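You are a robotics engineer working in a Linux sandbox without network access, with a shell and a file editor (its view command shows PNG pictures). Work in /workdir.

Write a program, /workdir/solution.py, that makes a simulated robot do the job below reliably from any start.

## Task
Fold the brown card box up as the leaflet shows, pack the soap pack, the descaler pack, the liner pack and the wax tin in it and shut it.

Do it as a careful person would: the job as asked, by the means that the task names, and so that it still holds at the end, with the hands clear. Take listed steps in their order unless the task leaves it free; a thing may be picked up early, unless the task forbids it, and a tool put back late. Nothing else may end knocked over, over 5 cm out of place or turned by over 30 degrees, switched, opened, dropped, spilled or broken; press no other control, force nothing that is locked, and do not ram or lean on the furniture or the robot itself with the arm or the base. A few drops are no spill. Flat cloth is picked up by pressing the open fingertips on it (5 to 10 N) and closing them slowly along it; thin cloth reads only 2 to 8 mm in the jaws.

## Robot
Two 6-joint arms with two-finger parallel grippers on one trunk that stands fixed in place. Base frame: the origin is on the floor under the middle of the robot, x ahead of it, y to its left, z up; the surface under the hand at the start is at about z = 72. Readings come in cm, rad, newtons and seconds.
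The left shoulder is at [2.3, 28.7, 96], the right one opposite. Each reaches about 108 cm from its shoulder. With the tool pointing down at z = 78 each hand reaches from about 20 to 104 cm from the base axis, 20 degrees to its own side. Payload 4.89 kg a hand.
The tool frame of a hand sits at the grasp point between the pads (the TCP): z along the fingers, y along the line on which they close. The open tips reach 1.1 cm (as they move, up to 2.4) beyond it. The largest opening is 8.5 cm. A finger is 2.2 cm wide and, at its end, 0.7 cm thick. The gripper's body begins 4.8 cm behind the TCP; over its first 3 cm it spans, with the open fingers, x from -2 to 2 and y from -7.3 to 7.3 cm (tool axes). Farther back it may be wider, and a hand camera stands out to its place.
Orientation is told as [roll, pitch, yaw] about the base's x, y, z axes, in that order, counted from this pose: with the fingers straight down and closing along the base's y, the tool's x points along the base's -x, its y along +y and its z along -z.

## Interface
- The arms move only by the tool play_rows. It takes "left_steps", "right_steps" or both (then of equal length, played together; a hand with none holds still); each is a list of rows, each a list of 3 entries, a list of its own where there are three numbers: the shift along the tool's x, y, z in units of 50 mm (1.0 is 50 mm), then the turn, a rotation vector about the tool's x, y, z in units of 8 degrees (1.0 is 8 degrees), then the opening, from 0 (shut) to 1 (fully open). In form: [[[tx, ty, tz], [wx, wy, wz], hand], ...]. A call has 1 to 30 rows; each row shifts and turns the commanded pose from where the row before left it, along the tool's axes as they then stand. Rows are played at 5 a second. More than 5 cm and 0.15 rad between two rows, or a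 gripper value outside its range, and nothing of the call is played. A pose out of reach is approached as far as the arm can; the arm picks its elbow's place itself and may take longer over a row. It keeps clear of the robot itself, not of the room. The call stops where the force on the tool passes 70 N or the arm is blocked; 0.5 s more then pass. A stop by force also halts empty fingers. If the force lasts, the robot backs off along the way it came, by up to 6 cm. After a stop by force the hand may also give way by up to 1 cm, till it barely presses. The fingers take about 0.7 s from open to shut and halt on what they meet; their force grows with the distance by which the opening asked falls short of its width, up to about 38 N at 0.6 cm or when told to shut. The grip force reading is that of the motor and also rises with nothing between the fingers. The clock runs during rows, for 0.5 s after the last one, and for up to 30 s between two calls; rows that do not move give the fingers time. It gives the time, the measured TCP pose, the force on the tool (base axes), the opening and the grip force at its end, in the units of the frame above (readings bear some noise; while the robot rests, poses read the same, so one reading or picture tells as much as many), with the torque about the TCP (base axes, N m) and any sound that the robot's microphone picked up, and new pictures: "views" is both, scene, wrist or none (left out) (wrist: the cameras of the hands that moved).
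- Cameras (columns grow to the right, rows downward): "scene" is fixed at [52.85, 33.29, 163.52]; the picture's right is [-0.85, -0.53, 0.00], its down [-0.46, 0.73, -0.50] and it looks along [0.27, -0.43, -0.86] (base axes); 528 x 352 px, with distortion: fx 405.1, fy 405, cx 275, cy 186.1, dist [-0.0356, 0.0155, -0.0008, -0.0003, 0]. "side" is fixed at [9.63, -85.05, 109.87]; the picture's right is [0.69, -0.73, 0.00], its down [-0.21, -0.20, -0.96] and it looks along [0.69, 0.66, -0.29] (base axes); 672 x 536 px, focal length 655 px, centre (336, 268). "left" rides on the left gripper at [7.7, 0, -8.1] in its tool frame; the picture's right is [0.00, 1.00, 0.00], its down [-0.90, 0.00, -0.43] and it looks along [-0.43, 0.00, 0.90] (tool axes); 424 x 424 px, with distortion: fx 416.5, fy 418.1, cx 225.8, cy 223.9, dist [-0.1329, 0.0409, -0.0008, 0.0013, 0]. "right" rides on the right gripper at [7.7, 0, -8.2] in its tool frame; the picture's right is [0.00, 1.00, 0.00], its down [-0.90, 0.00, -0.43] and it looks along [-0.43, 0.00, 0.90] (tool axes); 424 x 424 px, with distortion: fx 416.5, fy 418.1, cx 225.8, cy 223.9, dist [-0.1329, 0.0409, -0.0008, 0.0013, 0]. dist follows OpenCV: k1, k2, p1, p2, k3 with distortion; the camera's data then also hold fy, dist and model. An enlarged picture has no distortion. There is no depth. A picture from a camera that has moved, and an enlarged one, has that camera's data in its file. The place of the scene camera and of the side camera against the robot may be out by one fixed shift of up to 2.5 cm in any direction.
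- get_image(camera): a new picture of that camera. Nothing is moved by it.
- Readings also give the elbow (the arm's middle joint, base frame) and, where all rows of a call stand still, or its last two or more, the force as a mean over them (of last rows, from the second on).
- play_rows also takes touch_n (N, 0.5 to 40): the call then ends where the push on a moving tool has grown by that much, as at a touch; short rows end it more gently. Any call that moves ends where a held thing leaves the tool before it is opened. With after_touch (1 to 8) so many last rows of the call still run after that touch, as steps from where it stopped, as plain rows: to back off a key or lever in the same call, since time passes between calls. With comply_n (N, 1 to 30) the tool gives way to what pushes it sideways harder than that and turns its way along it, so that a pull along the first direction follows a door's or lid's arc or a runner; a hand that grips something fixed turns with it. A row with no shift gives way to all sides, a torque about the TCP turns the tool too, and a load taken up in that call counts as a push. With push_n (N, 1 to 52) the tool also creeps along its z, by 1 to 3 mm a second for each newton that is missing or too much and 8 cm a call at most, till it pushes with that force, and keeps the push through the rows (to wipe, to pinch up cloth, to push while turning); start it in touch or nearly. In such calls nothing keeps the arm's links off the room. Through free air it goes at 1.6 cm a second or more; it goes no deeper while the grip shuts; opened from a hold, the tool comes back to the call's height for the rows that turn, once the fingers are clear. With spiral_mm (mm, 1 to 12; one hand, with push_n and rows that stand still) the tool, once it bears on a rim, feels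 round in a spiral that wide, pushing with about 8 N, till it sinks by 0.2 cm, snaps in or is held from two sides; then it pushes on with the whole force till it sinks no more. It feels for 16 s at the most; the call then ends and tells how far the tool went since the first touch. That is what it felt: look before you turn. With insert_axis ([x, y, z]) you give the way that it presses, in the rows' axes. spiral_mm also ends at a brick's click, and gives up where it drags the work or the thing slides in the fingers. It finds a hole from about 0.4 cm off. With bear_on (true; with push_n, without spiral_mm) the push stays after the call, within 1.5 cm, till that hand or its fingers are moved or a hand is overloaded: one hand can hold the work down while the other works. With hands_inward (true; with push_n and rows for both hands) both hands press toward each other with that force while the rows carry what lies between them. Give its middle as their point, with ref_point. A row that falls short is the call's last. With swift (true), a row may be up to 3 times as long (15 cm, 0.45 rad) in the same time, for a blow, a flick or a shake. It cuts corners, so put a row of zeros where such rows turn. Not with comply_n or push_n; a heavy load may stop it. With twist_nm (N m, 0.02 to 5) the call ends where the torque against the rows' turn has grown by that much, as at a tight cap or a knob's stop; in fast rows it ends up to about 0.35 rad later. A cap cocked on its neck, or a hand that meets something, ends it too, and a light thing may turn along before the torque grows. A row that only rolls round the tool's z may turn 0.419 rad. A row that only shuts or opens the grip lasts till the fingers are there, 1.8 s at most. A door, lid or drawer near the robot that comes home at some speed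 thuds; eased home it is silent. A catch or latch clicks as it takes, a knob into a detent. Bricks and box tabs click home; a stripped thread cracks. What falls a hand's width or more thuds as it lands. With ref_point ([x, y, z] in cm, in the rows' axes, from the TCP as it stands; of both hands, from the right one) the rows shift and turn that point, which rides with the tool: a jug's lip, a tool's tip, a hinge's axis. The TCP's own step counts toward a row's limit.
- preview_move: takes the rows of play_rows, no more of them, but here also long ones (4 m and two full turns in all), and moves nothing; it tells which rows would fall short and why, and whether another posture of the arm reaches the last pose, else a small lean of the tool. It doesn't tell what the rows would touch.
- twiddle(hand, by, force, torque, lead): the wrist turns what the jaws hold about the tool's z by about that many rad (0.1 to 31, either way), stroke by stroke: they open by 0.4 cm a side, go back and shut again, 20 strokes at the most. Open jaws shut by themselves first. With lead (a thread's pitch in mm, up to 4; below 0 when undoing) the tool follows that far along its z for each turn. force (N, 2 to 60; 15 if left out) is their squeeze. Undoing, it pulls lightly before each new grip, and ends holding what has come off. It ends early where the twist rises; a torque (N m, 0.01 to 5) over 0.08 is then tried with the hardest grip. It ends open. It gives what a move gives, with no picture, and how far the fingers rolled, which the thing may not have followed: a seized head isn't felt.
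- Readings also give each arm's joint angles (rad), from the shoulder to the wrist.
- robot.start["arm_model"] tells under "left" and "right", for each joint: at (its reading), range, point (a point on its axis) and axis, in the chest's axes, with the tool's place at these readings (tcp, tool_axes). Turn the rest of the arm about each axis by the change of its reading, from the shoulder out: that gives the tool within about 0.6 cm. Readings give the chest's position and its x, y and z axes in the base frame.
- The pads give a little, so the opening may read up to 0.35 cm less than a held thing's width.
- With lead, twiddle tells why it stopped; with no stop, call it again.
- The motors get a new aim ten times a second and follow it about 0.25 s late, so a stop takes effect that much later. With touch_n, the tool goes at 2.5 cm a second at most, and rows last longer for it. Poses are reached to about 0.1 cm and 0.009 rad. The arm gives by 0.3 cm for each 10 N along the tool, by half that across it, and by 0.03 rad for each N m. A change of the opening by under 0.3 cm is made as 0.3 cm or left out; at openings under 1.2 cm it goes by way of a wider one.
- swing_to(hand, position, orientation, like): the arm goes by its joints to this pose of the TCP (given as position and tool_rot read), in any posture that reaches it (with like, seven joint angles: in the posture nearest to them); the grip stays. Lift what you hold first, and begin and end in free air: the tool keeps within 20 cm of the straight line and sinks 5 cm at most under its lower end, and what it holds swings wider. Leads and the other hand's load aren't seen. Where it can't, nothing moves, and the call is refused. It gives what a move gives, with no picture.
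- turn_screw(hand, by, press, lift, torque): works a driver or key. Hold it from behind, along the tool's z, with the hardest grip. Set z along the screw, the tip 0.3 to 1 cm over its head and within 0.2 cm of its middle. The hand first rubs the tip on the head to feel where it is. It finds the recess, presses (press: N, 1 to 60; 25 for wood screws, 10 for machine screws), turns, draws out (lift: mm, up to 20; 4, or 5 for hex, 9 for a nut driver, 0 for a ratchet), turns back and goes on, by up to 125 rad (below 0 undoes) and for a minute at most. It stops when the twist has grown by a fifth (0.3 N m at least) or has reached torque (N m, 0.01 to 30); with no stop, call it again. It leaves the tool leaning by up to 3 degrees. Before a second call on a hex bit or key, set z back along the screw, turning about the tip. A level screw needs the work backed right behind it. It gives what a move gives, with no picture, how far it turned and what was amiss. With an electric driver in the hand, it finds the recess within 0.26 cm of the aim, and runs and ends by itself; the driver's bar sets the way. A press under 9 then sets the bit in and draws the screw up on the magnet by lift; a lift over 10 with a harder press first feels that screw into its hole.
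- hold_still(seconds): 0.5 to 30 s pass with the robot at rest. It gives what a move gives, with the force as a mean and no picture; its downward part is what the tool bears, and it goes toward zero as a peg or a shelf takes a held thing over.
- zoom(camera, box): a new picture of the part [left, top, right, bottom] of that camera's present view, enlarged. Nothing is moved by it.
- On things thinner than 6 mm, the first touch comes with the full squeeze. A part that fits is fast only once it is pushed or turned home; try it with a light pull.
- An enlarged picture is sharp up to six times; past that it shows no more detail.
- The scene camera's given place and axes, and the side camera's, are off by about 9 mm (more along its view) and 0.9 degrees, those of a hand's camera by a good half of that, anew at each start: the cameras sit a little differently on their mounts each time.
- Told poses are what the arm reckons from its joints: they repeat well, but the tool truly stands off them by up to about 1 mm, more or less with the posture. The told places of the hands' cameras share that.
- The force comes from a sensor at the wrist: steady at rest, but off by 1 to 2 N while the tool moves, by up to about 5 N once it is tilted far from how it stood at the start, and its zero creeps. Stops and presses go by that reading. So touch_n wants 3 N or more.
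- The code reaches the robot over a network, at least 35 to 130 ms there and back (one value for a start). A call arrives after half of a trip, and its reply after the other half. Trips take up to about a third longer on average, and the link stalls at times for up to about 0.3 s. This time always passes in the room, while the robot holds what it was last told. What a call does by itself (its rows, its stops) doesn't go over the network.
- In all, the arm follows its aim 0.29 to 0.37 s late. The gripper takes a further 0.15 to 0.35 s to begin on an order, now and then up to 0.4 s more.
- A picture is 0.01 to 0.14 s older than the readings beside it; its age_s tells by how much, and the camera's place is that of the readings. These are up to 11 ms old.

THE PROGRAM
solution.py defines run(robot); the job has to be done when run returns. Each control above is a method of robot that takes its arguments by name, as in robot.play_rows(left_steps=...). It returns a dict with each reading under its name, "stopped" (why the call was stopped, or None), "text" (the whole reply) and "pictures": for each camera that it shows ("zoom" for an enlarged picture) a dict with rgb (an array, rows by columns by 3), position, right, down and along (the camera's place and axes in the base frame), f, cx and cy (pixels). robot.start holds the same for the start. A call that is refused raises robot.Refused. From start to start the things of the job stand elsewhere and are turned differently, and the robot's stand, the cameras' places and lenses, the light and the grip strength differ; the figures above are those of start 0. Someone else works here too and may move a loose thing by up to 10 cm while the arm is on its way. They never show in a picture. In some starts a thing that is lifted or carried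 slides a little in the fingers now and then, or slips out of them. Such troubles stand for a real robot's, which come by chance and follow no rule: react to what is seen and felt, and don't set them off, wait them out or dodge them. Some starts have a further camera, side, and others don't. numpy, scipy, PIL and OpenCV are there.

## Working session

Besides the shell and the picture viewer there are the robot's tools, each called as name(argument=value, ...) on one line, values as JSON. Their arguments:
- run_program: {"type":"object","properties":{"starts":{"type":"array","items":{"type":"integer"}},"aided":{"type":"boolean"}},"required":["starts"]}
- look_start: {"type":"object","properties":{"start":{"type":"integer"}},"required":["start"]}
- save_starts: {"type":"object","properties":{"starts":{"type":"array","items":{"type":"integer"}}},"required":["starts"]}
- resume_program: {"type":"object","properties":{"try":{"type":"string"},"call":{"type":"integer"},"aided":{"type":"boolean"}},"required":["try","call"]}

Start 0 reads:
time: 0.0
left_position: [54.09, 14.68, 105.39]
left_tool_rot: [0.0, 0.0, 0.0]
left_force: [0.0, 0.0, 0.0]
left_moment: [0.0, 0.0, 0.0]
left_finger_gap: 8.52
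left_gripper_force: 0.1
left_joint angles: [0.271, 0.127, 0.0, 1.663, 1.791, 1.571, 0.272]
left_elbow: [11.0, 39.9, 138.19]
right_position: [59.13, -33.26, 103.75]
right_tool_rot: [0.0, 0.0, -0.002]
right_force: [0.0, 0.0, 0.0]
right_moment: [0.0, 0.0, 0.0]
right_finger_gap: 8.52
right_gripper_force: 0.1
right_joint angles: [-0.087, 0.103, 0.0, 1.735, 1.838, 1.571, -0.087]
right_elbow: [10.39, -41.71, 138.3]
chest position: [-0.01, -0.0, 96.02]
chest axes: [[1.0, -0.0004, 0.0], [0.0004, 1.0, 0.0], [0.0, 0.0, 1.0]]
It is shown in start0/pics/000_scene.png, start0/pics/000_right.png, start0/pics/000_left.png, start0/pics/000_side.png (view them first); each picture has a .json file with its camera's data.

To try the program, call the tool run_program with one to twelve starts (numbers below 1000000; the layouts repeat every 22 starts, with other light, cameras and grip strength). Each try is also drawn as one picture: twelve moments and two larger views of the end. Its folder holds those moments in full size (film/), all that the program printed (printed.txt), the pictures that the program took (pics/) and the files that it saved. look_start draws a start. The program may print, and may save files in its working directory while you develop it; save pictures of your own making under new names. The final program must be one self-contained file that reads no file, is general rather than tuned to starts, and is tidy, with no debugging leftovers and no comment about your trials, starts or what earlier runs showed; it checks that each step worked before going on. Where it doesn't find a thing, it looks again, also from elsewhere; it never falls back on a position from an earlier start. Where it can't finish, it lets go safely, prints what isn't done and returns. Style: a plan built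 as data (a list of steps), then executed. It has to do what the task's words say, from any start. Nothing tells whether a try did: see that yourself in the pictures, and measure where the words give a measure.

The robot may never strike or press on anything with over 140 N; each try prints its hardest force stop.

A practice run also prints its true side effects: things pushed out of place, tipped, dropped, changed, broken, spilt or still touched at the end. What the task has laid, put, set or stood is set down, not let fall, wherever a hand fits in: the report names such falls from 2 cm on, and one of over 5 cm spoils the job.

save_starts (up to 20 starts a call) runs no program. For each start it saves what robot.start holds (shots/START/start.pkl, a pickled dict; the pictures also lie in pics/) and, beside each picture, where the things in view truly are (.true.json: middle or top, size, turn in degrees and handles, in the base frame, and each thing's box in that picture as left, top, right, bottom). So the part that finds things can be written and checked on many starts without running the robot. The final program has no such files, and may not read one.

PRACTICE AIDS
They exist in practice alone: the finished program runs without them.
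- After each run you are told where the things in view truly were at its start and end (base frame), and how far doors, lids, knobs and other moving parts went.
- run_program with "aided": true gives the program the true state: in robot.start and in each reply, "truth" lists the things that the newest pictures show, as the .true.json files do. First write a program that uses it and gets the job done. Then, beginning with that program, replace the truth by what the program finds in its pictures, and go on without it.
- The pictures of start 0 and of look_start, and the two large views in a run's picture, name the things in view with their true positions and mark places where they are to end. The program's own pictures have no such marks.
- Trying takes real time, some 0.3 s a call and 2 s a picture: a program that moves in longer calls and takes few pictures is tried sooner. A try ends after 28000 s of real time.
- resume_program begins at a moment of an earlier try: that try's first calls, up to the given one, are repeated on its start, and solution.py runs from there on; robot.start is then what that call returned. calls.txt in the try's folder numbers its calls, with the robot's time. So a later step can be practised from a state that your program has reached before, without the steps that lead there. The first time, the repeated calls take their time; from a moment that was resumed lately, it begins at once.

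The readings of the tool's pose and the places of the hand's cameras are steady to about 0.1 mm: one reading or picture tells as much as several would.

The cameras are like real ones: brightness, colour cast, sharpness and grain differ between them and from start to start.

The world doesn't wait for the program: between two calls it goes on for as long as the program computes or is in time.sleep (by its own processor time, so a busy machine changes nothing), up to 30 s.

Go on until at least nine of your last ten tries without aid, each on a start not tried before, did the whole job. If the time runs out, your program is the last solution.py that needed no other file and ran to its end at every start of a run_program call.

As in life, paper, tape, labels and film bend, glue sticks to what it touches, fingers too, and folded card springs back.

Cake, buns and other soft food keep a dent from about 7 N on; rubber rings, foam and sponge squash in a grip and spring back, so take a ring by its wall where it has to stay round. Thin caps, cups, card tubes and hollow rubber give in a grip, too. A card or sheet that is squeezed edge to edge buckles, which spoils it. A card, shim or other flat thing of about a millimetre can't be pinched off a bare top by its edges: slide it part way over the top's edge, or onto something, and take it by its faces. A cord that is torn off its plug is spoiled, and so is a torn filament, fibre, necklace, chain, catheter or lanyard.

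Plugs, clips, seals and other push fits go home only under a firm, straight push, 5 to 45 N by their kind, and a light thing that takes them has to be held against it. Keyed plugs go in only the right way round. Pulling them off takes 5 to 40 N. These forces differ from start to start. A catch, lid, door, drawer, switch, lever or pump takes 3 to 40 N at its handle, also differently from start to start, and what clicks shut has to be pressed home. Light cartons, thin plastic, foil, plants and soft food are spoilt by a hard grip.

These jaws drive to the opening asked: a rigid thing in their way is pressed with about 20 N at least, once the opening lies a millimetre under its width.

```bash
cd /workdir; ls -laR . | head -50; cat start0/pics/*.json; nproc; free -g; python3 -c "import sys; print(sys.version)"; pip list 2>/dev/null
```

```text
.:
total 16
drwxr-xr-x  4 agent agent 4096 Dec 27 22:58 .
drwxr-xr-x 22 root  root  4096 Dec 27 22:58 ..
drwxr-xr-x  2 agent agent 4096 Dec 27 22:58 pics
drwxr-xr-x  3 agent agent 4096 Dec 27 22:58 start0

./pics:
total 8
drwxr-xr-x 2 agent agent 4096 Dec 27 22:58 .
drwxr-xr-x 4 agent agent 4096 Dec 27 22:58 ..

./start0:
total 12
drwxr-xr-x 3 agent agent 4096 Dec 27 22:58 .
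drwxr-xr-x 4 agent agent 4096 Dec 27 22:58 ..
drwxr-xr-x 2 agent agent 4096 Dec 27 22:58 pics

./start0/pics:
total 1292
drwxr-xr-x 2 agent agent   4096 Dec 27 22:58 .
drwxr-xr-x 3 agent agent   4096 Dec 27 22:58 ..
-rw-r--r-- 1 agent agent    272 Jan  1  1970 000_left.json
-rw-r--r-- 1 agent agent 196688 Jan  1  1970 000_left.png
-rw-r--r-- 1 agent agent    274 Jan  1  1970 000_right.json
-rw-r--r-- 1 agent agent 241299 Jan  1  1970 000_right.png
-rw-r--r-- 1 agent agent    275 Jan  1  1970 000_scene.json
-rw-r--r-- 1 agent agent 286724 Jan  1  1970 000_scene.png
-rw-r--r-- 1 agent agent    196 Jan  1  1970 000_side.json
-rw-r--r-- 1 agent agent 562390 Jan  1  1970 000_side.png
{"position": [46.37, 14.65, 113.53], "right": [-0.0003, 1.0, 0.0003], "down": [0.9034, 0.0002, 0.4288], "along": [0.4288, 0.0004, -0.9034], "f": 416.5, "cx": 225.8, "cy": 223.9, "fy": 418.1, "dist": [-0.1329, 0.0409, -0.0008, 0.0013, 0], "model": "radial", "age_s": 0.048}{"position": [51.37, -33.23, 111.84], "right": [0.0007, 1.0, 0.0001], "down": [0.9034, -0.0007, 0.4289], "along": [0.4289, -0.0001, -0.9034], "f": 416.5, "cx": 225.8, "cy": 223.9, "fy": 418.1, "dist": [-0.1329, 0.0409, -0.0008, 0.0013, 0], "model": "radial", "age_s": 0.051}{"position": [52.85, 33.29, 163.52], "right": [-0.8466, -0.5322, 0.0], "down": [-0.4598, 0.7315, -0.5035], "along": [0.268, -0.4263, -0.864], "f": 405.1, "cx": 275.0, "cy": 186.1, "fy": 405.0, "dist": [-0.0356, 0.0155, -0.0008, -0.0003, 0], "model": "radial", "age_s": 0.114}{"position": [9.63, -85.05, 109.87], "right": [0.6885, -0.7252, 0.0], "down": [-0.2093, -0.1987, -0.9574], "along": [0.6943, 0.6592, -0.2886], "f": 655.4, "cx": 336.0, "cy": 268.0, "age_s": 0.114}2
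               total        used        free      shared  buff/cache   available
Mem:               3           0           3           0           0           3
Swap:              0           0           0
3.13.15 (main, Aug  5 2026, 12:25:43) [GCC 15.3.0]
```

View /workdir/start0/pics/000_scene.png

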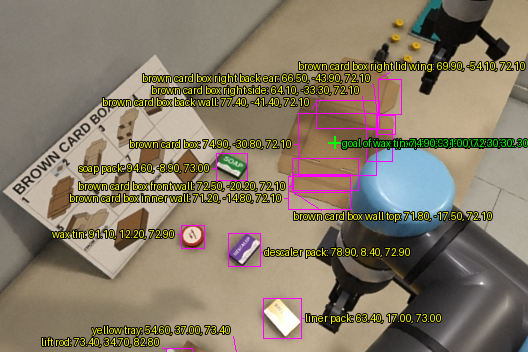

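View /workdir/start0/pics/000_right.png

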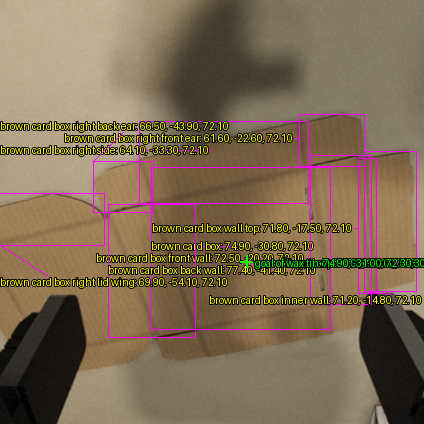

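View /workdir/start0/pics/000_left.png

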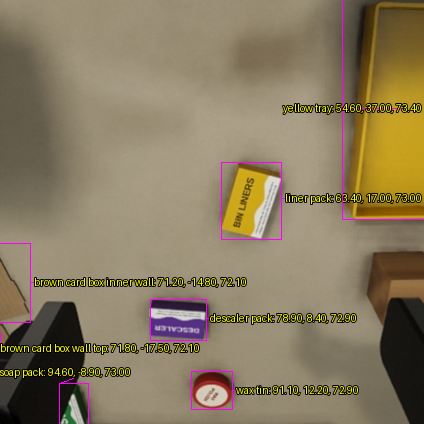

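View /workdir/start0/pics/000_side.png

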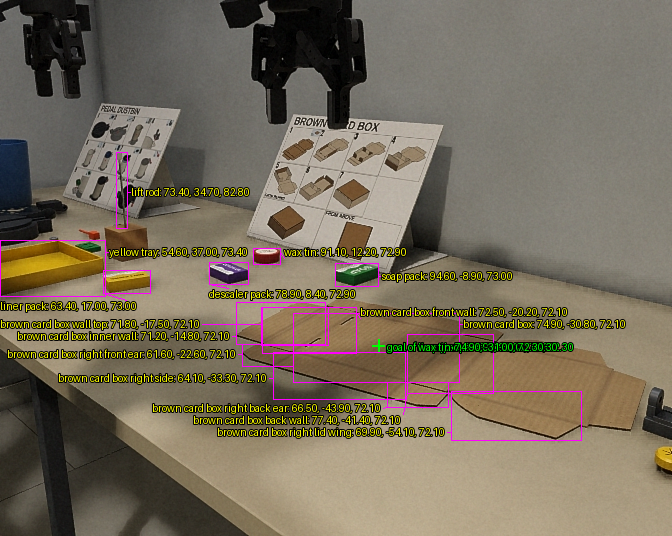

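save_starts(starts=[0,1,2,3,4,5,6,7,8,9,10,11,12,13,14,15,16,17,18,19])

```text
shots/0: start.pkl, pics/000_scene.true.json, pics/000_right.true.json, pics/000_left.true.json, pics/000_side.true.json
shots/1: start.pkl, pics/000_scene.true.json, pics/000_right.true.json, pics/000_left.true.json, pics/000_side.true.json
shots/2: start.pkl, pics/000_scene.true.json, pics/000_right.true.json, pics/000_left.true.json, pics/000_side.true.json
shots/3: start.pkl, pics/000_scene.true.json, pics/000_right.true.json, pics/000_left.true.json, pics/000_side.true.json
shots/4: start.pkl, pics/000_scene.true.json, pics/000_right.true.json, pics/000_left.true.json, pics/000_side.true.json
shots/5: start.pkl, pics/000_scene.true.json, pics/000_right.true.json, pics/000_left.true.json, pics/000_side.true.json
shots/6: start.pkl, pics/000_scene.true.json, pics/000_right.true.json, pics/000_left.true.json, pics/000_side.true.json
shots/7: start.pkl, pics/000_scene.true.json, pics/000_right.true.json, pics/000_left.true.json, pics/000_side.true.json
shots/8: start.pkl, pics/000_scene.true.json, pics/000_right.true.json, pics/000_left.true.json, pics/000_side.true.json
shots/9: start.pkl, pics/000_scene.true.json, pics/000_right.true.json, pics/000_left.true.json, pics/000_side.true.json
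shots/10: start.pkl, pics/000_scene.true.json, pics/000_right.true.json, pics/000_left.true.json, pics/000_side.true.json
shots/11: start.pkl, pics/000_scene.true.json, pics/000_right.true.json, pics/000_left.true.json, pics/000_side.true.json
shots/12: start.pkl, pics/000_scene.true.json, pics/000_right.true.json, pics/000_left.true.json, pics/000_side.true.json
shots/13: start.pkl, pics/000_scene.true.json, pics/000_right.true.json, pics/000_left.true.json, pics/000_side.true.json
shots/14: start.pkl, pics/000_scene.true.json, pics/000_right.true.json, pics/000_left.true.json, pics/000_side.true.json
shots/15: start.pkl, pics/000_scene.true.json, pics/000_right.true.json, pics/000_left.true.json, pics/000_side.true.json
shots/16: start.pkl, pics/000_scene.true.json, pics/000_right.true.json, pics/000_left.true.json, pics/000_side.true.json
shots/17: start.pkl, pics/000_scene.true.json, pics/000_right.true.json, pics/000_left.true.json, pics/000_side.true.json
shots/18: start.pkl, pics/000_scene.true.json, pics/000_right.true.json, pics/000_left.true.json, pics/000_side.true.json
shots/19: start.pkl, pics/000_scene.true.json, pics/000_right.true.json, pics/000_left.true.json, pics/000_side.true.json
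```

save_starts(starts=[20,21])

```text
shots/20: start.pkl, pics/000_scene.true.json, pics/000_right.true.json, pics/000_left.true.json, pics/000_side.true.json
shots/21: start.pkl, pics/000_scene.true.json, pics/000_right.true.json, pics/000_left.true.json, pics/000_side.true.json
```

```bash
cd /workdir; ls shots/0 shots/0/pics; python3 - <<'E'
import json,pickle
for c in ['scene','right']:
    d=json.load(open(f'shots/0/pics/000_{c}.true.json'))
    print(c, type(d))
    for t in (d if isinstance(d,list) else d.items()): print(t)
s=pickle.load(open('shots/0/start.pkl','rb'))
for k,v in s.items():
    if k=='pictures':
        for c,p in v.items(): print(c,{a:(b if a!='rgb' else b.shape) for a,b in p.items()})
    else: print(k,v)
E
```

```text
shots/0:
pics
start.pkl

shots/0/pics:
000_left.json
000_left.png
000_left.true.json
000_right.json
000_right.png
000_right.true.json
000_scene.json
000_scene.png
000_scene.true.json
000_side.json
000_side.png
000_side.true.json
scene <class 'dict'>
('time_s', 0.0)
('things', [{'name': 'brown card box', 'centre': [74.9, -30.8, 72.1], 'size': [17.3, 16.8, 0.3], 'yaw': -167.0, 'tilt': 0, 'foot_top_z': [72.0, 72.3], 'box': [298, 113, 376, 175]}, {'name': 'soap pack', 'centre': [94.6, -8.9, 73.0], 'size': [6.8, 4.5, 2.0], 'yaw': -178.0, 'tilt': 0, 'foot_top_z': [72.0, 74.0], 'box': [216, 153, 247, 180]}, {'name': 'brown card box inside', 'top': [74.9, -31.0, 72.3], 'size': [14.6, 13.1], 'yaw': -167.0}, {'name': 'descaler pack', 'centre': [78.9, 8.4, 72.9], 'size': [6.6, 4.2, 1.9], 'yaw': -95.0, 'tilt': 0, 'foot_top_z': [72.0, 73.9], 'box': [228, 233, 260, 266]}, {'name': 'liner pack', 'centre': [63.4, 17.0, 73.0], 'size': [7.0, 4.4, 2.0], 'yaw': 164.0, 'tilt': 0, 'foot_top_z': [72.0, 74.0], 'box': [263, 298, 301, 338]}, {'name':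 'wax tin', 'centre': [91.1, 12.2, 72.9], 'size': [5.4, 5.4, 1.9], 'yaw': -28.0, 'tilt': 0, 'foot_top_z': [72.0, 73.9], 'box': [181, 225, 204, 248]}, {'name': 'brown card box right side', 'centre': [64.1, -33.3, 72.1], 'moves': 'turns', 'axis': [-0.22, 0.97, 0.0], 'pivot': [66.5, -32.8, 72.1], 'now': 0.0, 'shut_open': [90.0, 0.0], 'box': [366, 129, 392, 161]}, {'name': 'brown card box right front ear', 'centre': [61.6, -22.6, 72.1], 'handles': [[61.5, -20.3, 72.1]], 'moves': 'turns', 'axis': [0.97, 0.22, 0.0], 'pivot': [62.2, -25.5, 72.1], 'now': -0.0, 'shut_open': [90.0, 0.0]}, {'name': 'lift rod', 'centre': [73.4, 34.7, 82.8], 'size': [1.2, 1.2, 20.0], 'yaw': -90.0, 'tilt': 2, 'foot_top_z': [72.8, 92.8], 'box': [166, 348, 192, 364]}, {'name': 'brown card box right back ear', 'centre': [66.5, -43.9, 72.1], 'handles': [[67.4, -45.8, 72.1]], 'moves': 'turns', 'axis': [-0.97, -0.22, 0.0], 'pivot': [65.8, -41.2, 72.1], 'now': 0.0, 'shut_open': [90.0, 0.0], 'box': [377, 115, 395, 134]}, {'name': 'brown card box front wall', 'centre': [72.5, -20.2, 72.1], 'moves': 'turns', 'axis': [0.97, 0.22, 0.0], 'pivot': [73.0, -22.6, 72.1], 'now': -0.0, 'shut_open': [90.0, 0.0], 'box': [292, 158, 358, 190]}, {'name': 'brown card box back wall', 'centre': [77.4, -41.4, 72.1], 'moves': 'turns', 'axis': [-0.97, -0.22, 0.0], 'pivot': [76.8, -39.0, 72.1], 'now': -0.0, 'shut_open': [90.0, 0.0], 'box': [316, 100, 379, 128]}, {'name': 'brown card box wall top', 'centre': [71.8, -17.5, 72.1], 'moves': 'turns', 'axis': [0.97, 0.22, 0.0], 'pivot': [71.9, -17.8, 72.1], 'now': -0.0, 'shut_open': [90.0, 0.0], 'box': [293, 174, 350, 192]}, {'name': 'brown card box inner wall', 'centre': [71.2, -14.8, 72.1], 'handles': [[70.9, -13.3, 72.1]], 'moves': 'turns', 'axis': [0.97, 0.22, 0.0], 'pivot': [71.8, -17.2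, 72.1], 'now': 0.0, 'shut_open': [90.0, 0.0], 'box': [288, 176, 350, 209]}, {'name': 'brown card box right lid wing', 'centre': [69.9, -54.1, 72.1], 'handles': [[68.8, -55.5, 72.1]], 'moves': 'turns', 'axis': [-0.22, 0.97, 0.0], 'pivot': [71.7, -53.4, 72.1], 'now': 0.0, 'shut_open': [90.0, 0.0], 'box': [378, 79, 401, 114]}, {'name': 'yellow tray', 'centre': [54.6, 37.0, 73.4], 'size': [19.0, 20.5, 2.8], 'yaw': -90.0, 'tilt': 0, 'foot_top_z': [72.0, 74.8], 'box': [237, 358, 273, 375]}])
right <class 'dict'>
('time_s', 0.0)
('things', [{'name': 'brown card box', 'centre': [74.9, -30.8, 72.1], 'size': [17.3, 16.8, 0.3], 'yaw': -167.0, 'tilt': 0, 'foot_top_z': [72.0, 72.3], 'box': [151, 167, 330, 329]}, {'name': 'soap pack', 'centre': [94.6, -8.9, 73.0], 'size': [6.8, 4.5, 2.0], 'yaw': -178.0, 'tilt': 0, 'foot_top_z': [72.0, 74.0]}, {'name': 'brown card box inside', 'top': [74.9, -31.0, 72.3], 'size': [14.6, 13.1], 'yaw': -167.0}, {'name': 'descaler pack', 'centre': [78.9, 8.4, 72.9], 'size': [6.6, 4.2, 1.9], 'yaw': -95.0, 'tilt': 0, 'foot_top_z': [72.0, 73.9]}, {'name': 'liner pack', 'centre': [63.4, 17.0, 73.0], 'size': [7.0, 4.4, 2.0], 'yaw': 164.0, 'tilt': 0, 'foot_top_z': [72.0, 74.0]}, {'name': 'wax tin', 'centre': [91.1, 12.2, 72.9], 'size': [5.4, 5.4, 1.9], 'yaw': -28.0, 'tilt': 0, 'foot_top_z': [72.0, 73.9]}, {'name': 'brown card box right side', 'centre': [64.1, -33.3, 72.1], 'moves': 'turns', 'axis': [-0.22, 0.97, 0.0], 'pivot': [66.5, -32.8, 72.1], 'now': 0.0, 'shut_open': [90.0, 0.0], 'box': [139, 121, 308, 203]}, {'name': 'brown card box right front ear', 'centre': [61.6, -22.6, 72.1], 'handles': [[61.5, -20.3, 72.1]], 'moves': 'turns', 'axis': [0.97, 0.22, 0.0], 'pivot': [62.2, -25.5, 72.1], 'now': -0.0, 'shut_open': [90.0, 0.0], 'box': [299, 114, 364, 166]},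 {'name': 'lift rod', 'centre': [73.4, 34.7, 82.8], 'size': [1.2, 1.2, 20.0], 'yaw': -90.0, 'tilt': 2, 'foot_top_z': [72.8, 92.8]}, {'name': 'brown card box right back ear', 'centre': [66.5, -43.9, 72.1], 'handles': [[67.4, -45.8, 72.1]], 'moves': 'turns', 'axis': [-0.97, -0.22, 0.0], 'pivot': [65.8, -41.2, 72.1], 'now': 0.0, 'shut_open': [90.0, 0.0], 'box': [93, 161, 153, 212]}, {'name': 'brown card box front wall', 'centre': [72.5, -20.2, 72.1], 'moves': 'turns', 'axis': [0.97, 0.22, 0.0], 'pivot': [73.0, -22.6, 72.1], 'now': -0.0, 'shut_open': [90.0, 0.0], 'box': [310, 155, 371, 304]}, {'name': 'brown card box back wall', 'centre': [77.4, -41.4, 72.1], 'moves': 'turns', 'axis': [-0.97, -0.22, 0.0], 'pivot': [76.8, -39.0, 72.1], 'now': -0.0, 'shut_open': [90.0, 0.0], 'box': [108, 204, 195, 337]}, {'name': 'brown card box wall top', 'centre': [71.8, -17.5, 72.1], 'moves': 'turns', 'axis': [0.97, 0.22, 0.0], 'pivot': [71.9, -17.8, 72.1], 'now': -0.0, 'shut_open': [90.0, 0.0], 'box': [358, 158, 376, 293]}, {'name': 'brown card box inner wall', 'centre': [71.2, -14.8, 72.1], 'handles': [[70.9, -13.3, 72.1]], 'moves': 'turns', 'axis': [0.97, 0.22, 0.0], 'pivot': [71.8, -17.2, 72.1], 'now': 0.0, 'shut_open': [90.0, 0.0], 'box': [364, 151, 416, 291]}, {'name': 'brown card box right lid wing', 'centre': [69.9, -54.1, 72.1], 'handles': [[68.8, -55.5, 72.1]], 'moves': 'turns', 'axis': [-0.22, 0.97, 0.0], 'pivot': [71.7, -53.4, 72.1], 'now': 0.0, 'shut_open': [90.0, 0.0], 'box': [-8, 193, 104, 245]}, {'name': 'yellow tray', 'centre': [54.6, 37.0, 73.4], 'size': [19.0, 20.5, 2.8], 'yaw': -90.0, 'tilt': 0, 'foot_top_z': [72.0, 74.8]}])
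stopped None
text time: 0.0
left_position: [54.09, 14.68, 105.39]
left_tool_rot: [0.0, 0.0, 0.0]
left_force: [0.0, 0.0, 0.0]
left_moment: [0.0, 0.0, 0.0]
left_finger_gap: 8.52
left_gripper_force: 0.1
left_joint angles: [0.271, 0.127, 0.0, 1.663, 1.791, 1.571, 0.272]
left_elbow: [11.0, 39.9, 138.19]
right_position: [59.13, -33.26, 103.75]
right_tool_rot: [0.0, 0.0, -0.002]
right_force: [0.0, 0.0, 0.0]
right_moment: [0.0, 0.0, 0.0]
right_finger_gap: 8.52
right_gripper_force: 0.1
right_joint angles: [-0.087, 0.103, 0.0, 1.735, 1.838, 1.571, -0.087]
right_elbow: [10.39, -41.71, 138.3]
chest position: [-0.01, -0.0, 96.02]
chest axes: [[1.0, -0.0004, 0.0], [0.0004, 1.0, 0.0], [0.0, 0.0, 1.0]]
time 0.0
left_position [54.09, 14.68, 105.39]
left_tool_rot [0.0, 0.0, 0.0]
left_force [0.0, 0.0, 0.0]
left_moment [0.0, 0.0, 0.0]
left_finger_gap 8.52
left_gripper_force 0.1
left_joint angles [0.271, 0.127, 0.0, 1.663, 1.791, 1.571, 0.272]
left_elbow [11.0, 39.9, 138.19]
right_position [59.13, -33.26, 103.75]
right_tool_rot [0.0, 0.0, -0.002]
right_force [0.0, 0.0, 0.0]
right_moment [0.0, 0.0, 0.0]
right_finger_gap 8.52
right_gripper_force 0.1
right_joint angles [-0.087, 0.103, 0.0, 1.735, 1.838, 1.571, -0.087]
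right_elbow [10.39, -41.71, 138.3]
chest position [-0.01, -0.0, 96.02]
chest axes [[1.0, -0.0004, 0.0], [0.0004, 1.0, 0.0], [0.0, 0.0, 1.0]]
scene {'position': array([ 52.85,  33.29, 163.52]), 'right': array([-0.8466, -0.5322,  0.    ]), 'down': array([-0.4598,  0.7315, -0.5035]), 'along': array([ 0.268 , -0.4263, -0.864 ]), 'f': 405.1, 'cx': 275.0, 'cy': 186.1, 'fy': 405.0, 'dist': array([-0.0356,  0.0155, -0.0008, -0.0003,  0.    ]), 'model': 'radial', 'age_s': 0.114, 'rgb': (352, 528, 3)}
right {'position': array([ 51.37, -33.23, 111.84]), 'right': array([7.e-04, 1.e+00, 1.e-04]), 'down': array([ 9.034e-01, -7.000e-04,  4.289e-01]), 'along': array([ 4.289e-01, -1.000e-04, -9.034e-01]), 'f': 416.5, 'cx': 225.8, 'cy': 223.9, 'fy': 418.1, 'dist': array([-0.1329,  0.0409, -0.0008,  0.0013,  0.    ]), 'model': 'radial', 'age_s': 0.051, 'rgb': (424, 424, 3)}
left {'position': array([ 46.37,  14.65, 113.53]), 'right': array([-3.e-04,  1.e+00,  3.e-04]), 'down': array([9.034e-01, 2.000e-04, 4.288e-01]), 'along': array([ 4.288e-01,  4.000e-04, -9.034e-01]), 'f': 416.5, 'cx': 225.8, 'cy': 223.9, 'fy': 418.1, 'dist': array([-0.1329,  0.0409, -0.0008,  0.0013,  0.    ]), 'model': 'radial', 'age_s': 0.048, 'rgb': (424, 424, 3)}
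side {'position': array([  9.63, -85.05, 109.87]), 'right': array([ 0.6885, -0.7252,  0.    ]), 'down': array([-0.2093, -0.1987, -0.9574]), 'along': array([ 0.6943,  0.6592, -0.2886]), 'f': 655.4, 'cx': 336.0, 'cy': 268.0, 'age_s': 0.114, 'rgb': (536, 672, 3)}
arm_model {'left': {'at': [0.27122, 0.12723, 0.0, 1.66382, 1.79123, 1.57062, 0.27157], 'range': [[-2.96706, 2.96706], [-1.65806, 1.95477], [0.0, 0.0], [0.03491, 2.86234], [-1.15192, 4.76475], [-2.96706, 2.96706], [-3.05433, 3.05433]], 'point': [[6.0, 42.0, 0.0], [2.3, 28.7, 0.0], [2.3, 28.7, 0.0], [11.01, 39.88, 42.16], [47.86, 29.63, 33.59], [44.46, 17.4, 33.59], [54.1, 14.72, 23.59]], 'axis': [[0.0, 0.0, -1.0], [0.2679, 0.9635, 0.0], [0.0, 0.0, 0.0], [0.2679, 0.9635, 0.0], [-0.2679, -0.9635, 0.0], [0.9635, -0.2679, 0.0], [0.0, 0.0002, 1.0]], 'slides': [False, False, False, False, False, False, False], 'tcp': [54.1, 14.72, 9.39], 'tool_axes': [[-1.0, -0.0003, 0.0], [-0.0003, 1.0, -0.0002], [0.0, -0.0002, -1.0]]}, 'right': {'at': [-0.08796, 0.10245, 0.0, 1.73486, 1.83731, 1.57115, -0.08692], 'range': [[-2.96706, 2.96706], [-1.65806, 1.95477], [0.0, 0.0], [0.03491, 2.86234], [-1.15192, 4.76475], [-2.96706, 2.96706], [-3.05433, 3.05433]], 'point': [[6.0, -42.0, 0.0], [7.21, -28.25, 0.0], [7.21, -28.25, 0.0], [10.39, -41.68, 42.28], [48.06, -45.0, 31.95], [49.18, -32.35, 31.95], [59.14, -33.23, 21.95]], 'axis': [[0.0, 0.0, 1.0], [0.0878, 0.9961, 0.0], [0.0, 0.0, 0.0], [0.0878, 0.9961, 0.0], [-0.0878, -0.9961, 0.0], [-0.9961, 0.0878, 0.0], [-0.0001, -0.0003, -1.0]], 'slides': [False, False, False, False, False, False, False], 'tcp': [59.14, -33.24, 7.75], 'tool_axes': [[-1.0, 0.0009, 0.0001], [0.0009, 1.0, -0.0003], [-0.0001, -0.0003, -1.0]]}}
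```

```bash
cd /workdir; cat > montage.py <<'E'
import sys
from PIL import Image, ImageDraw
def montage(files,out,cols,scale=1.0,labels=None):
    ims=[Image.open(f).convert('RGB') for f in files]
    w=max(i.width for i in ims);h=max(i.height for i in ims)
    w=int(w*scale);h=int(h*scale)
    rows=(len(ims)+cols-1)//cols
    M=Image.new('RGB',(w*cols,h*rows))
    for k,i in enumerate(ims):
        i=i.resize((int(i.width*scale),int(i.height*scale)),Image.LANCZOS)
        ImageDraw.Draw(i).text((3,3),labels[k] if labels else files[k][-28:],fill=(255,255,0))
        M.paste(i,((k%cols)*w,(k//cols)*h))
    M.save(out)
if __name__=='__main__':
    montage(sys.argv[4:],sys.argv[1],int(sys.argv[2]),float(sys.argv[3]))
E
mkdir -p v; python3 montage.py v/a.png 3 1 $(for i in $(seq 0 11); do echo shots/$i/pics/000_scene.png; done); python3 montage.py v/b.png 3 1 $(for i in $(seq 12 21); do echo shots/$i/pics/000_scene.png; done)
python3 - <<'E'
import json,pickle,glob
for i in range(22):
    T={}
    for f in glob.glob(f'shots/{i}/pics/*.true.json'):
        for t in json.load(open(f))['things']: T[t['name']]=t
    s=pickle.load(open(f'shots/{i}/start.pkl','rb'))
    b=T['brown card box']; n=T.get('brown card box inside')
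    print(i,b['centre'],b['size'],b['yaw'],n and n['size'],list(s['pictures']),s['left_position'],s['right_position'])
    print('    ',[(k[:4],T[k]['centre'][:2],T[k]['size'],T[k]['yaw']) for k in ['soap pack','descaler pack','liner pack','wax tin'] if k in T])
    print('    ',[(k,T[k].get('centre',T[k].get('top'))) for k in T if not k.startswith('brown') and k not in ['soap pack','descaler pack','liner pack','wax tin']])
E
```

```text
0 [74.9, -30.8, 72.1] [17.3, 16.8, 0.3] -167.0 [14.6, 13.1] ['scene', 'right', 'left', 'side'] [54.09, 14.68, 105.39] [59.13, -33.26, 103.75]
     [('soap', [94.6, -8.9], [6.8, 4.5, 2.0], -178.0), ('desc', [78.9, 8.4], [6.6, 4.2, 1.9], -95.0), ('line', [63.4, 17.0], [7.0, 4.4, 2.0], 164.0), ('wax ', [91.1, 12.2], [5.4, 5.4, 1.9], -28.0)]
     [('lift rod', [73.4, 34.7, 82.8]), ('yellow tray', [54.6, 37.0, 73.4])]
1 [87.0, -21.6, 72.1] [17.3, 16.8, 0.3] 165.0 [14.6, 13.1] ['scene', 'right', 'left', 'side'] [69.42, 26.87, 98.29] [63.1, -36.0, 97.8]
     [('soap', [87.3, 23.4], [6.8, 4.5, 2.0], -46.0), ('desc', [72.5, 2.0], [6.6, 4.2, 1.9], -104.0), ('line', [91.1, 10.1], [7.0, 4.4, 2.0], 64.0), ('wax ', [63.6, 8.2], [5.4, 5.4, 1.9], -126.0)]
     [('lift rod', [83.4, 44.7, 82.8]), ('rod stand', [83.3, 44.5, 75.0]), ('yellow tray', [64.6, 47.0, 73.4]), ('cloth clip', [81.3, -60.0, 73.0])]
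2 [74.9, -24.9, 72.1] [17.3, 16.8, 0.3] 8.0 [14.6, 13.1] ['scene', 'right', 'left', 'side'] [62.73, 14.2, 95.98] [67.48, -29.97, 103.58]
     [('soap', [97.0, 12.1], [6.8, 4.5, 2.0], 79.0), ('desc', [80.9, 14.4], [6.6, 4.2, 1.9], 138.0), ('line', [97.4, -10.2], [7.0, 4.4, 2.0], -82.0), ('wax ', [91.6, 2.2], [5.4, 5.4, 1.9], -103.0)]
     [('lift rod', [83.4, 34.7, 82.8]), ('yellow tray', [64.6, 37.0, 73.4])]
3 [77.5, -35.2, 72.1] [17.3, 16.8, 0.3] 77.0 [14.6, 13.1] ['scene', 'right', 'left', 'side'] [55.71, 6.27, 104.54] [63.05, -40.51, 104.09]
     [('soap', [62.6, -4.1], [6.8, 4.5, 2.0], -155.0), ('desc', [61.6, 13.8], [6.6, 4.2, 1.9], 161.0), ('line', [74.3, -2.6], [7.0, 4.4, 2.0], -65.0), ('wax ', [92.4, -9.7], [5.4, 5.4, 1.9], -175.0)]
     [('lift rod', [73.4, 34.7, 82.8])]
4 [73.7, -26.4, 72.1] [17.3, 16.8, 0.3] -110.0 [14.6, 13.1] ['scene', 'right', 'left', 'side'] [54.95, 11.2, 102.25] [62.27, -35.16, 102.74]
     [('soap', [66.6, -1.2], [6.8, 4.5, 2.0], 63.0), ('desc', [92.6, 6.5], [6.6, 4.2, 1.9], 52.0), ('line', [66.3, 10.4], [7.0, 4.4, 2.0], 128.0), ('wax ', [79.8, -1.8], [5.4, 5.4, 1.9], -97.0)]
     [('lift rod', [73.4, 34.7, 82.8])]
5 [74.7, -9.5, 72.1] [17.3, 16.8, 0.3] 164.0 [14.6, 13.1] ['scene', 'right', 'left', 'side'] [49.94, 33.05, 101.86] [55.64, -6.87, 103.46]
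     [('soap', [77.5, 20.5], [6.8, 4.5, 2.0], -8.0), ('desc', [76.7, 40.3], [6.6, 4.2, 1.9], 112.0), ('line', [92.8, 26.4], [7.0, 4.4, 2.0], -61.0), ('wax ', [63.1, 17.7], [5.4, 5.4, 1.9], -90.0)]
     [('lift rod', [73.5, 54.7, 82.8]), ('yellow tray', [54.6, 57.0, 73.4])]
6 [82.4, -23.0, 72.1] [17.3, 16.8, 0.3] 136.0 [14.6, 13.1] ['scene', 'right', 'left', 'side'] [66.71, 33.97, 97.1] [54.79, -25.06, 101.45]
     [('soap', [69.8, 16.1], [6.8, 4.5, 2.0], 15.0), ('desc', [67.1, 27.0], [6.6, 4.2, 1.9], 33.0), ('line', [71.1, 4.7], [7.0, 4.4, 2.0], 26.0), ('wax ', [78.6, 22.0], [5.4, 5.4, 1.9], -12.0)]
     [('lift rod', [68.5, 44.7, 82.8]), ('rod stand', [68.3, 44.5, 75.0]), ('pedal pad', [64.8, 54.5, 72.5]), ('hinge bracket', [72.6, 54.6, 74.0]), ('yellow tray', [49.6, 47.0, 73.4])]
7 [74.9, -20.8, 72.1] [17.3, 16.8, 0.3] -165.0 [14.6, 13.1] ['scene', 'right', 'left', 'side'] [57.92, 15.89, 97.54] [52.55, -19.62, 97.54]
     [('soap', [87.9, 10.9], [6.8, 4.5, 2.0], -12.0), ('desc', [76.8, 19.5], [6.6, 4.2, 1.9], -178.0), ('line', [100.6, 3.0], [7.0, 4.4, 2.0], 65.0), ('wax ', [104.9, -18.5], [5.4, 5.4, 1.9], -113.0)]
     [('yellow tray', [69.6, 42.0, 73.4]), ('lift rod', [88.4, 39.7, 82.8])]
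8 [75.0, -21.6, 72.1] [17.3, 16.8, 0.3] -171.0 [14.6, 13.1] ['scene', 'right', 'left', 'side'] [53.02, 18.13, 95.49] [62.6, -20.09, 104.53]
     [('soap', [87.3, 7.9], [6.8, 4.5, 2.0], -122.0), ('desc', [77.4, 29.6], [6.6, 4.2, 1.9], 102.0), ('line', [87.9, 18.8], [7.0, 4.4, 2.0], -6.0), ('wax ', [98.9, 3.3], [5.4, 5.4, 1.9], 4.0)]
     [('yellow tray', [64.6, 47.0, 73.4])]
9 [76.7, -22.0, 72.1] [17.3, 16.8, 0.3] -103.0 [14.6, 13.1] ['scene', 'right', 'left', 'side'] [65.09, 34.46, 105.01] [65.05, -20.85, 104.25]
     [('soap', [69.2, 23.8], [6.8, 4.5, 2.0], -100.0), ('desc', [67.0, 37.6], [6.6, 4.2, 1.9], 55.0), ('line', [64.6, 7.0], [7.0, 4.4, 2.0], 104.0), ('wax ', [85.1, 9.5], [5.4, 5.4, 1.9], 53.0)]
     [('lift rod', [68.5, 49.7, 82.8]), ('rod stand', [68.3, 49.5, 75.0])]
10 [76.2, -20.7, 72.1] [17.3, 16.8, 0.3] 130.0 [14.6, 13.1] ['scene', 'right', 'left', 'side'] [68.58, 28.28, 101.56] [52.06, -20.75, 103.78]
     [('soap', [62.1, 7.1], [6.8, 4.5, 2.0], -92.0), ('desc', [63.9, 17.3], [6.6, 4.2, 1.9], -98.0), ('line', [81.8, 21.0], [7.0, 4.4, 2.0], -71.0), ('wax ', [70.6, 4.8], [5.4, 5.4, 1.9], -34.0)]
     [('lift rod', [73.5, 44.7, 82.8]), ('rod stand', [73.3, 44.5, 75.0]), ('yellow tray', [54.6, 47.0, 73.4]), ('leaflet', [101.3, 21.9, 85.3])]
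11 [74.8, -16.8, 72.1] [17.3, 16.8, 0.3] -157.0 [14.6, 13.1] ['scene', 'right', 'left', 'side'] [73.61, 29.71, 95.59] [63.87, -29.31, 102.49]
     [('soap', [70.5, 25.4], [6.8, 4.5, 2.0], 55.0), ('desc', [67.8, 13.6], [6.6, 4.2, 1.9], -48.0), ('line', [84.5, 13.4], [7.0, 4.4, 2.0], 71.0), ('wax ', [94.6, 10.3], [5.4, 5.4, 1.9], -114.0)]
     [('lift rod', [78.4, 39.7, 82.8]), ('rod stand', [78.3, 39.5, 75.0]), ('yellow tray', [59.6, 42.0, 73.4]), ('pedal pad', [74.8, 49.5, 72.5]), ('hinge bracket', [82.6, 49.6, 74.0])]
12 [81.8, -18.3, 72.1] [17.3, 16.8, 0.3] 143.0 [14.6, 13.1] ['scene', 'right', 'left', 'side'] [57.16, 24.64, 99.89] [63.46, -24.44, 96.72]
     [('soap', [67.6, 9.3], [6.8, 4.5, 2.0], -8.0), ('desc', [81.1, 24.7], [6.6, 4.2, 1.9], 95.0), ('line', [69.8, 17.8], [7.0, 4.4, 2.0], -69.0), ('wax ', [58.6, 14.5], [5.4, 5.4, 1.9], 26.0)]
     [('lift rod', [73.5, 49.7, 82.8])]
13 [78.9, -20.0, 72.1] [17.3, 16.8, 0.3] -143.0 [14.6, 13.1] ['scene', 'right', 'left', 'side'] [68.02, 21.6, 104.38] [58.83, -21.63, 95.85]
     [('soap', [92.4, 16.0], [6.8, 4.5, 2.0], 167.0), ('desc', [87.7, 5.0], [6.6, 4.2, 1.9], 143.0), ('line', [73.8, 8.2], [7.0, 4.4, 2.0], 138.0), ('wax ', [101.8, 5.8], [5.4, 5.4, 1.9], 20.0)]
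     [('lift rod', [83.4, 39.7, 82.8]), ('rod stand', [83.3, 39.5, 75.0])]
14 [61.3, -37.3, 72.1] [17.3, 16.8, 0.3] 72.0 [14.6, 13.1] ['scene', 'right', 'left', 'side'] [61.92, 7.1, 99.07] [46.24, -45.74, 97.36]
     [('soap', [67.3, 5.7], [6.8, 4.5, 2.0], -158.0), ('desc', [75.0, -12.2], [6.6, 4.2, 1.9], -63.0), ('line', [66.5, -15.5], [7.0, 4.4, 2.0], -63.0), ('wax ', [66.7, -5.5], [5.4, 5.4, 1.9], -19.0)]
     [('lift rod', [58.4, 29.7, 82.8]), ('rod stand', [58.3, 29.5, 75.0])]
15 [82.3, -26.1, 72.1] [17.3, 16.8, 0.3] -139.0 [14.6, 13.1] ['scene', 'right', 'left', 'side'] [58.09, 20.24, 105.56] [58.87, -28.84, 101.01]
     [('soap', [63.3, -5.0], [6.8, 4.5, 2.0], -116.0), ('desc', [80.4, 20.2], [6.6, 4.2, 1.9], -82.0), ('line', [77.1, 4.7], [7.0, 4.4, 2.0], 14.0), ('wax ', [65.5, 10.6], [5.4, 5.4, 1.9], -94.0)]
     [('lift rod', [63.4, 39.7, 82.8]), ('rod stand', [63.3, 39.5, 75.0]), ('yellow tray', [44.6, 42.0, 73.4])]
16 [73.5, -22.5, 72.1] [17.3, 16.8, 0.3] 139.0 [14.6, 13.1] ['scene', 'right', 'left', 'side'] [73.71, 30.87, 96.84] [67.82, -30.08, 106.2]
     [('soap', [71.7, 1.4], [6.8, 4.5, 2.0], -123.0), ('desc', [74.2, 14.6], [6.6, 4.2, 1.9], -113.0), ('line', [87.2, 7.9], [7.0, 4.4, 2.0], -8.0), ('wax ', [97.0, -8.8], [5.4, 5.4, 1.9], 117.0)]
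     [('lift rod', [78.4, 39.7, 82.8]), ('rod stand', [78.3, 39.5, 75.0]), ('yellow tray', [59.6, 42.0, 73.4]), ('pedal pad', [74.8, 49.5, 72.5]), ('hinge bracket', [82.6, 49.6, 74.0])]
17 [82.7, -30.2, 72.1] [17.3, 16.8, 0.3] 86.0 [14.6, 13.1] ['scene', 'right', 'left', 'side'] [58.44, 10.63, 101.66] [46.61, -37.9, 105.13]
     [('soap', [94.8, -3.4], [6.8, 4.5, 2.0], 86.0), ('desc', [75.8, -10.2], [6.6, 4.2, 1.9], -101.0), ('line', [86.4, -3.4], [7.0, 4.4, 2.0], -74.0), ('wax ', [78.6, -1.0], [5.4, 5.4, 1.9], -89.0)]
     [('lift rod', [83.4, 24.7, 82.8]), ('yellow tray', [64.6, 27.0, 73.4]), ('rod stand', [83.3, 24.5, 75.0]), ('pedal pad', [79.8, 34.5, 72.5])]
18 [81.4, -25.3, 72.1] [17.3, 16.8, 0.3] 146.0 [14.6, 13.1] ['scene', 'right', 'left', 'side'] [39.38, 59.98, 100.63] [54.41, -29.22, 106.2]
     [('soap', [63.1, -2.3], [6.8, 4.5, 2.0], 129.0), ('desc', [92.8, 14.7], [6.6, 4.2, 1.9], 179.0), ('line', [94.2, -0.7], [7.0, 4.4, 2.0], 158.0), ('wax ', [80.3, 13.3], [5.4, 5.4, 1.9], 25.0)]
     [('pedal lever', [61.4, 59.0, 72.8]), ('yellow tray', [59.6, 42.0, 73.4]), ('dustbin foot', [67.4, 73.0, 73.9])]
19 [68.2, -33.9, 72.1] [17.3, 16.8, 0.3] 89.0 [14.6, 13.1] ['scene', 'right', 'left', 'side'] [53.62, 16.38, 98.07] [58.19, -45.3, 100.47]
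     [('soap', [69.3, 7.5], [6.8, 4.5, 2.0], 69.0), ('desc', [61.5, -8.7], [6.6, 4.2, 1.9], -130.0), ('line', [74.6, -11.0], [7.0, 4.4, 2.0], -22.0), ('wax ', [79.3, 3.6], [5.4, 5.4, 1.9], 56.0)]
     [('lift rod', [73.4, 24.7, 82.8]), ('yellow tray', [54.6, 27.0, 73.4]), ('rod stand', [73.3, 24.5, 75.0]), ('pedal pad', [69.8, 34.5, 72.5])]
20 [77.1, -26.8, 72.1] [17.3, 16.8, 0.3] -133.0 [14.6, 13.1] ['scene', 'right', 'left', 'side'] [59.49, 14.0, 101.21] [65.87, -29.5, 101.3]
     [('soap', [84.8, 3.9], [6.8, 4.5, 2.0], 134.0), ('desc', [100.7, 4.4], [6.6, 4.2, 1.9], 61.0), ('line', [71.0, -2.1], [7.0, 4.4, 2.0], -8.0), ('wax ', [84.5, 17.6], [5.4, 5.4, 1.9], -133.0)]
     [('lift rod', [83.4, 34.7, 82.8])]
21 [61.6, -32.6, 72.1] [17.3, 16.8, 0.3] 84.0 [14.6, 13.1] ['scene', 'right', 'left', 'side'] [63.57, 9.38, 98.22] [57.2, -44.19, 102.36]
     [('soap', [75.6, -8.1], [6.8, 4.5, 2.0], -140.0), ('desc', [68.2, 4.9], [6.6, 4.2, 1.9], -147.0), ('line', [87.9, -9.6], [7.0, 4.4, 2.0], 62.0), ('wax ', [86.1, -19.4], [5.4, 5.4, 1.9], 55.0)]
     [('lift rod', [73.4, 24.7, 82.8]), ('rod stand', [73.3, 24.5, 75.0]), ('yellow tray', [54.6, 27.0, 73.4]), ('pedal pad', [69.8, 34.5, 72.5])]
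```

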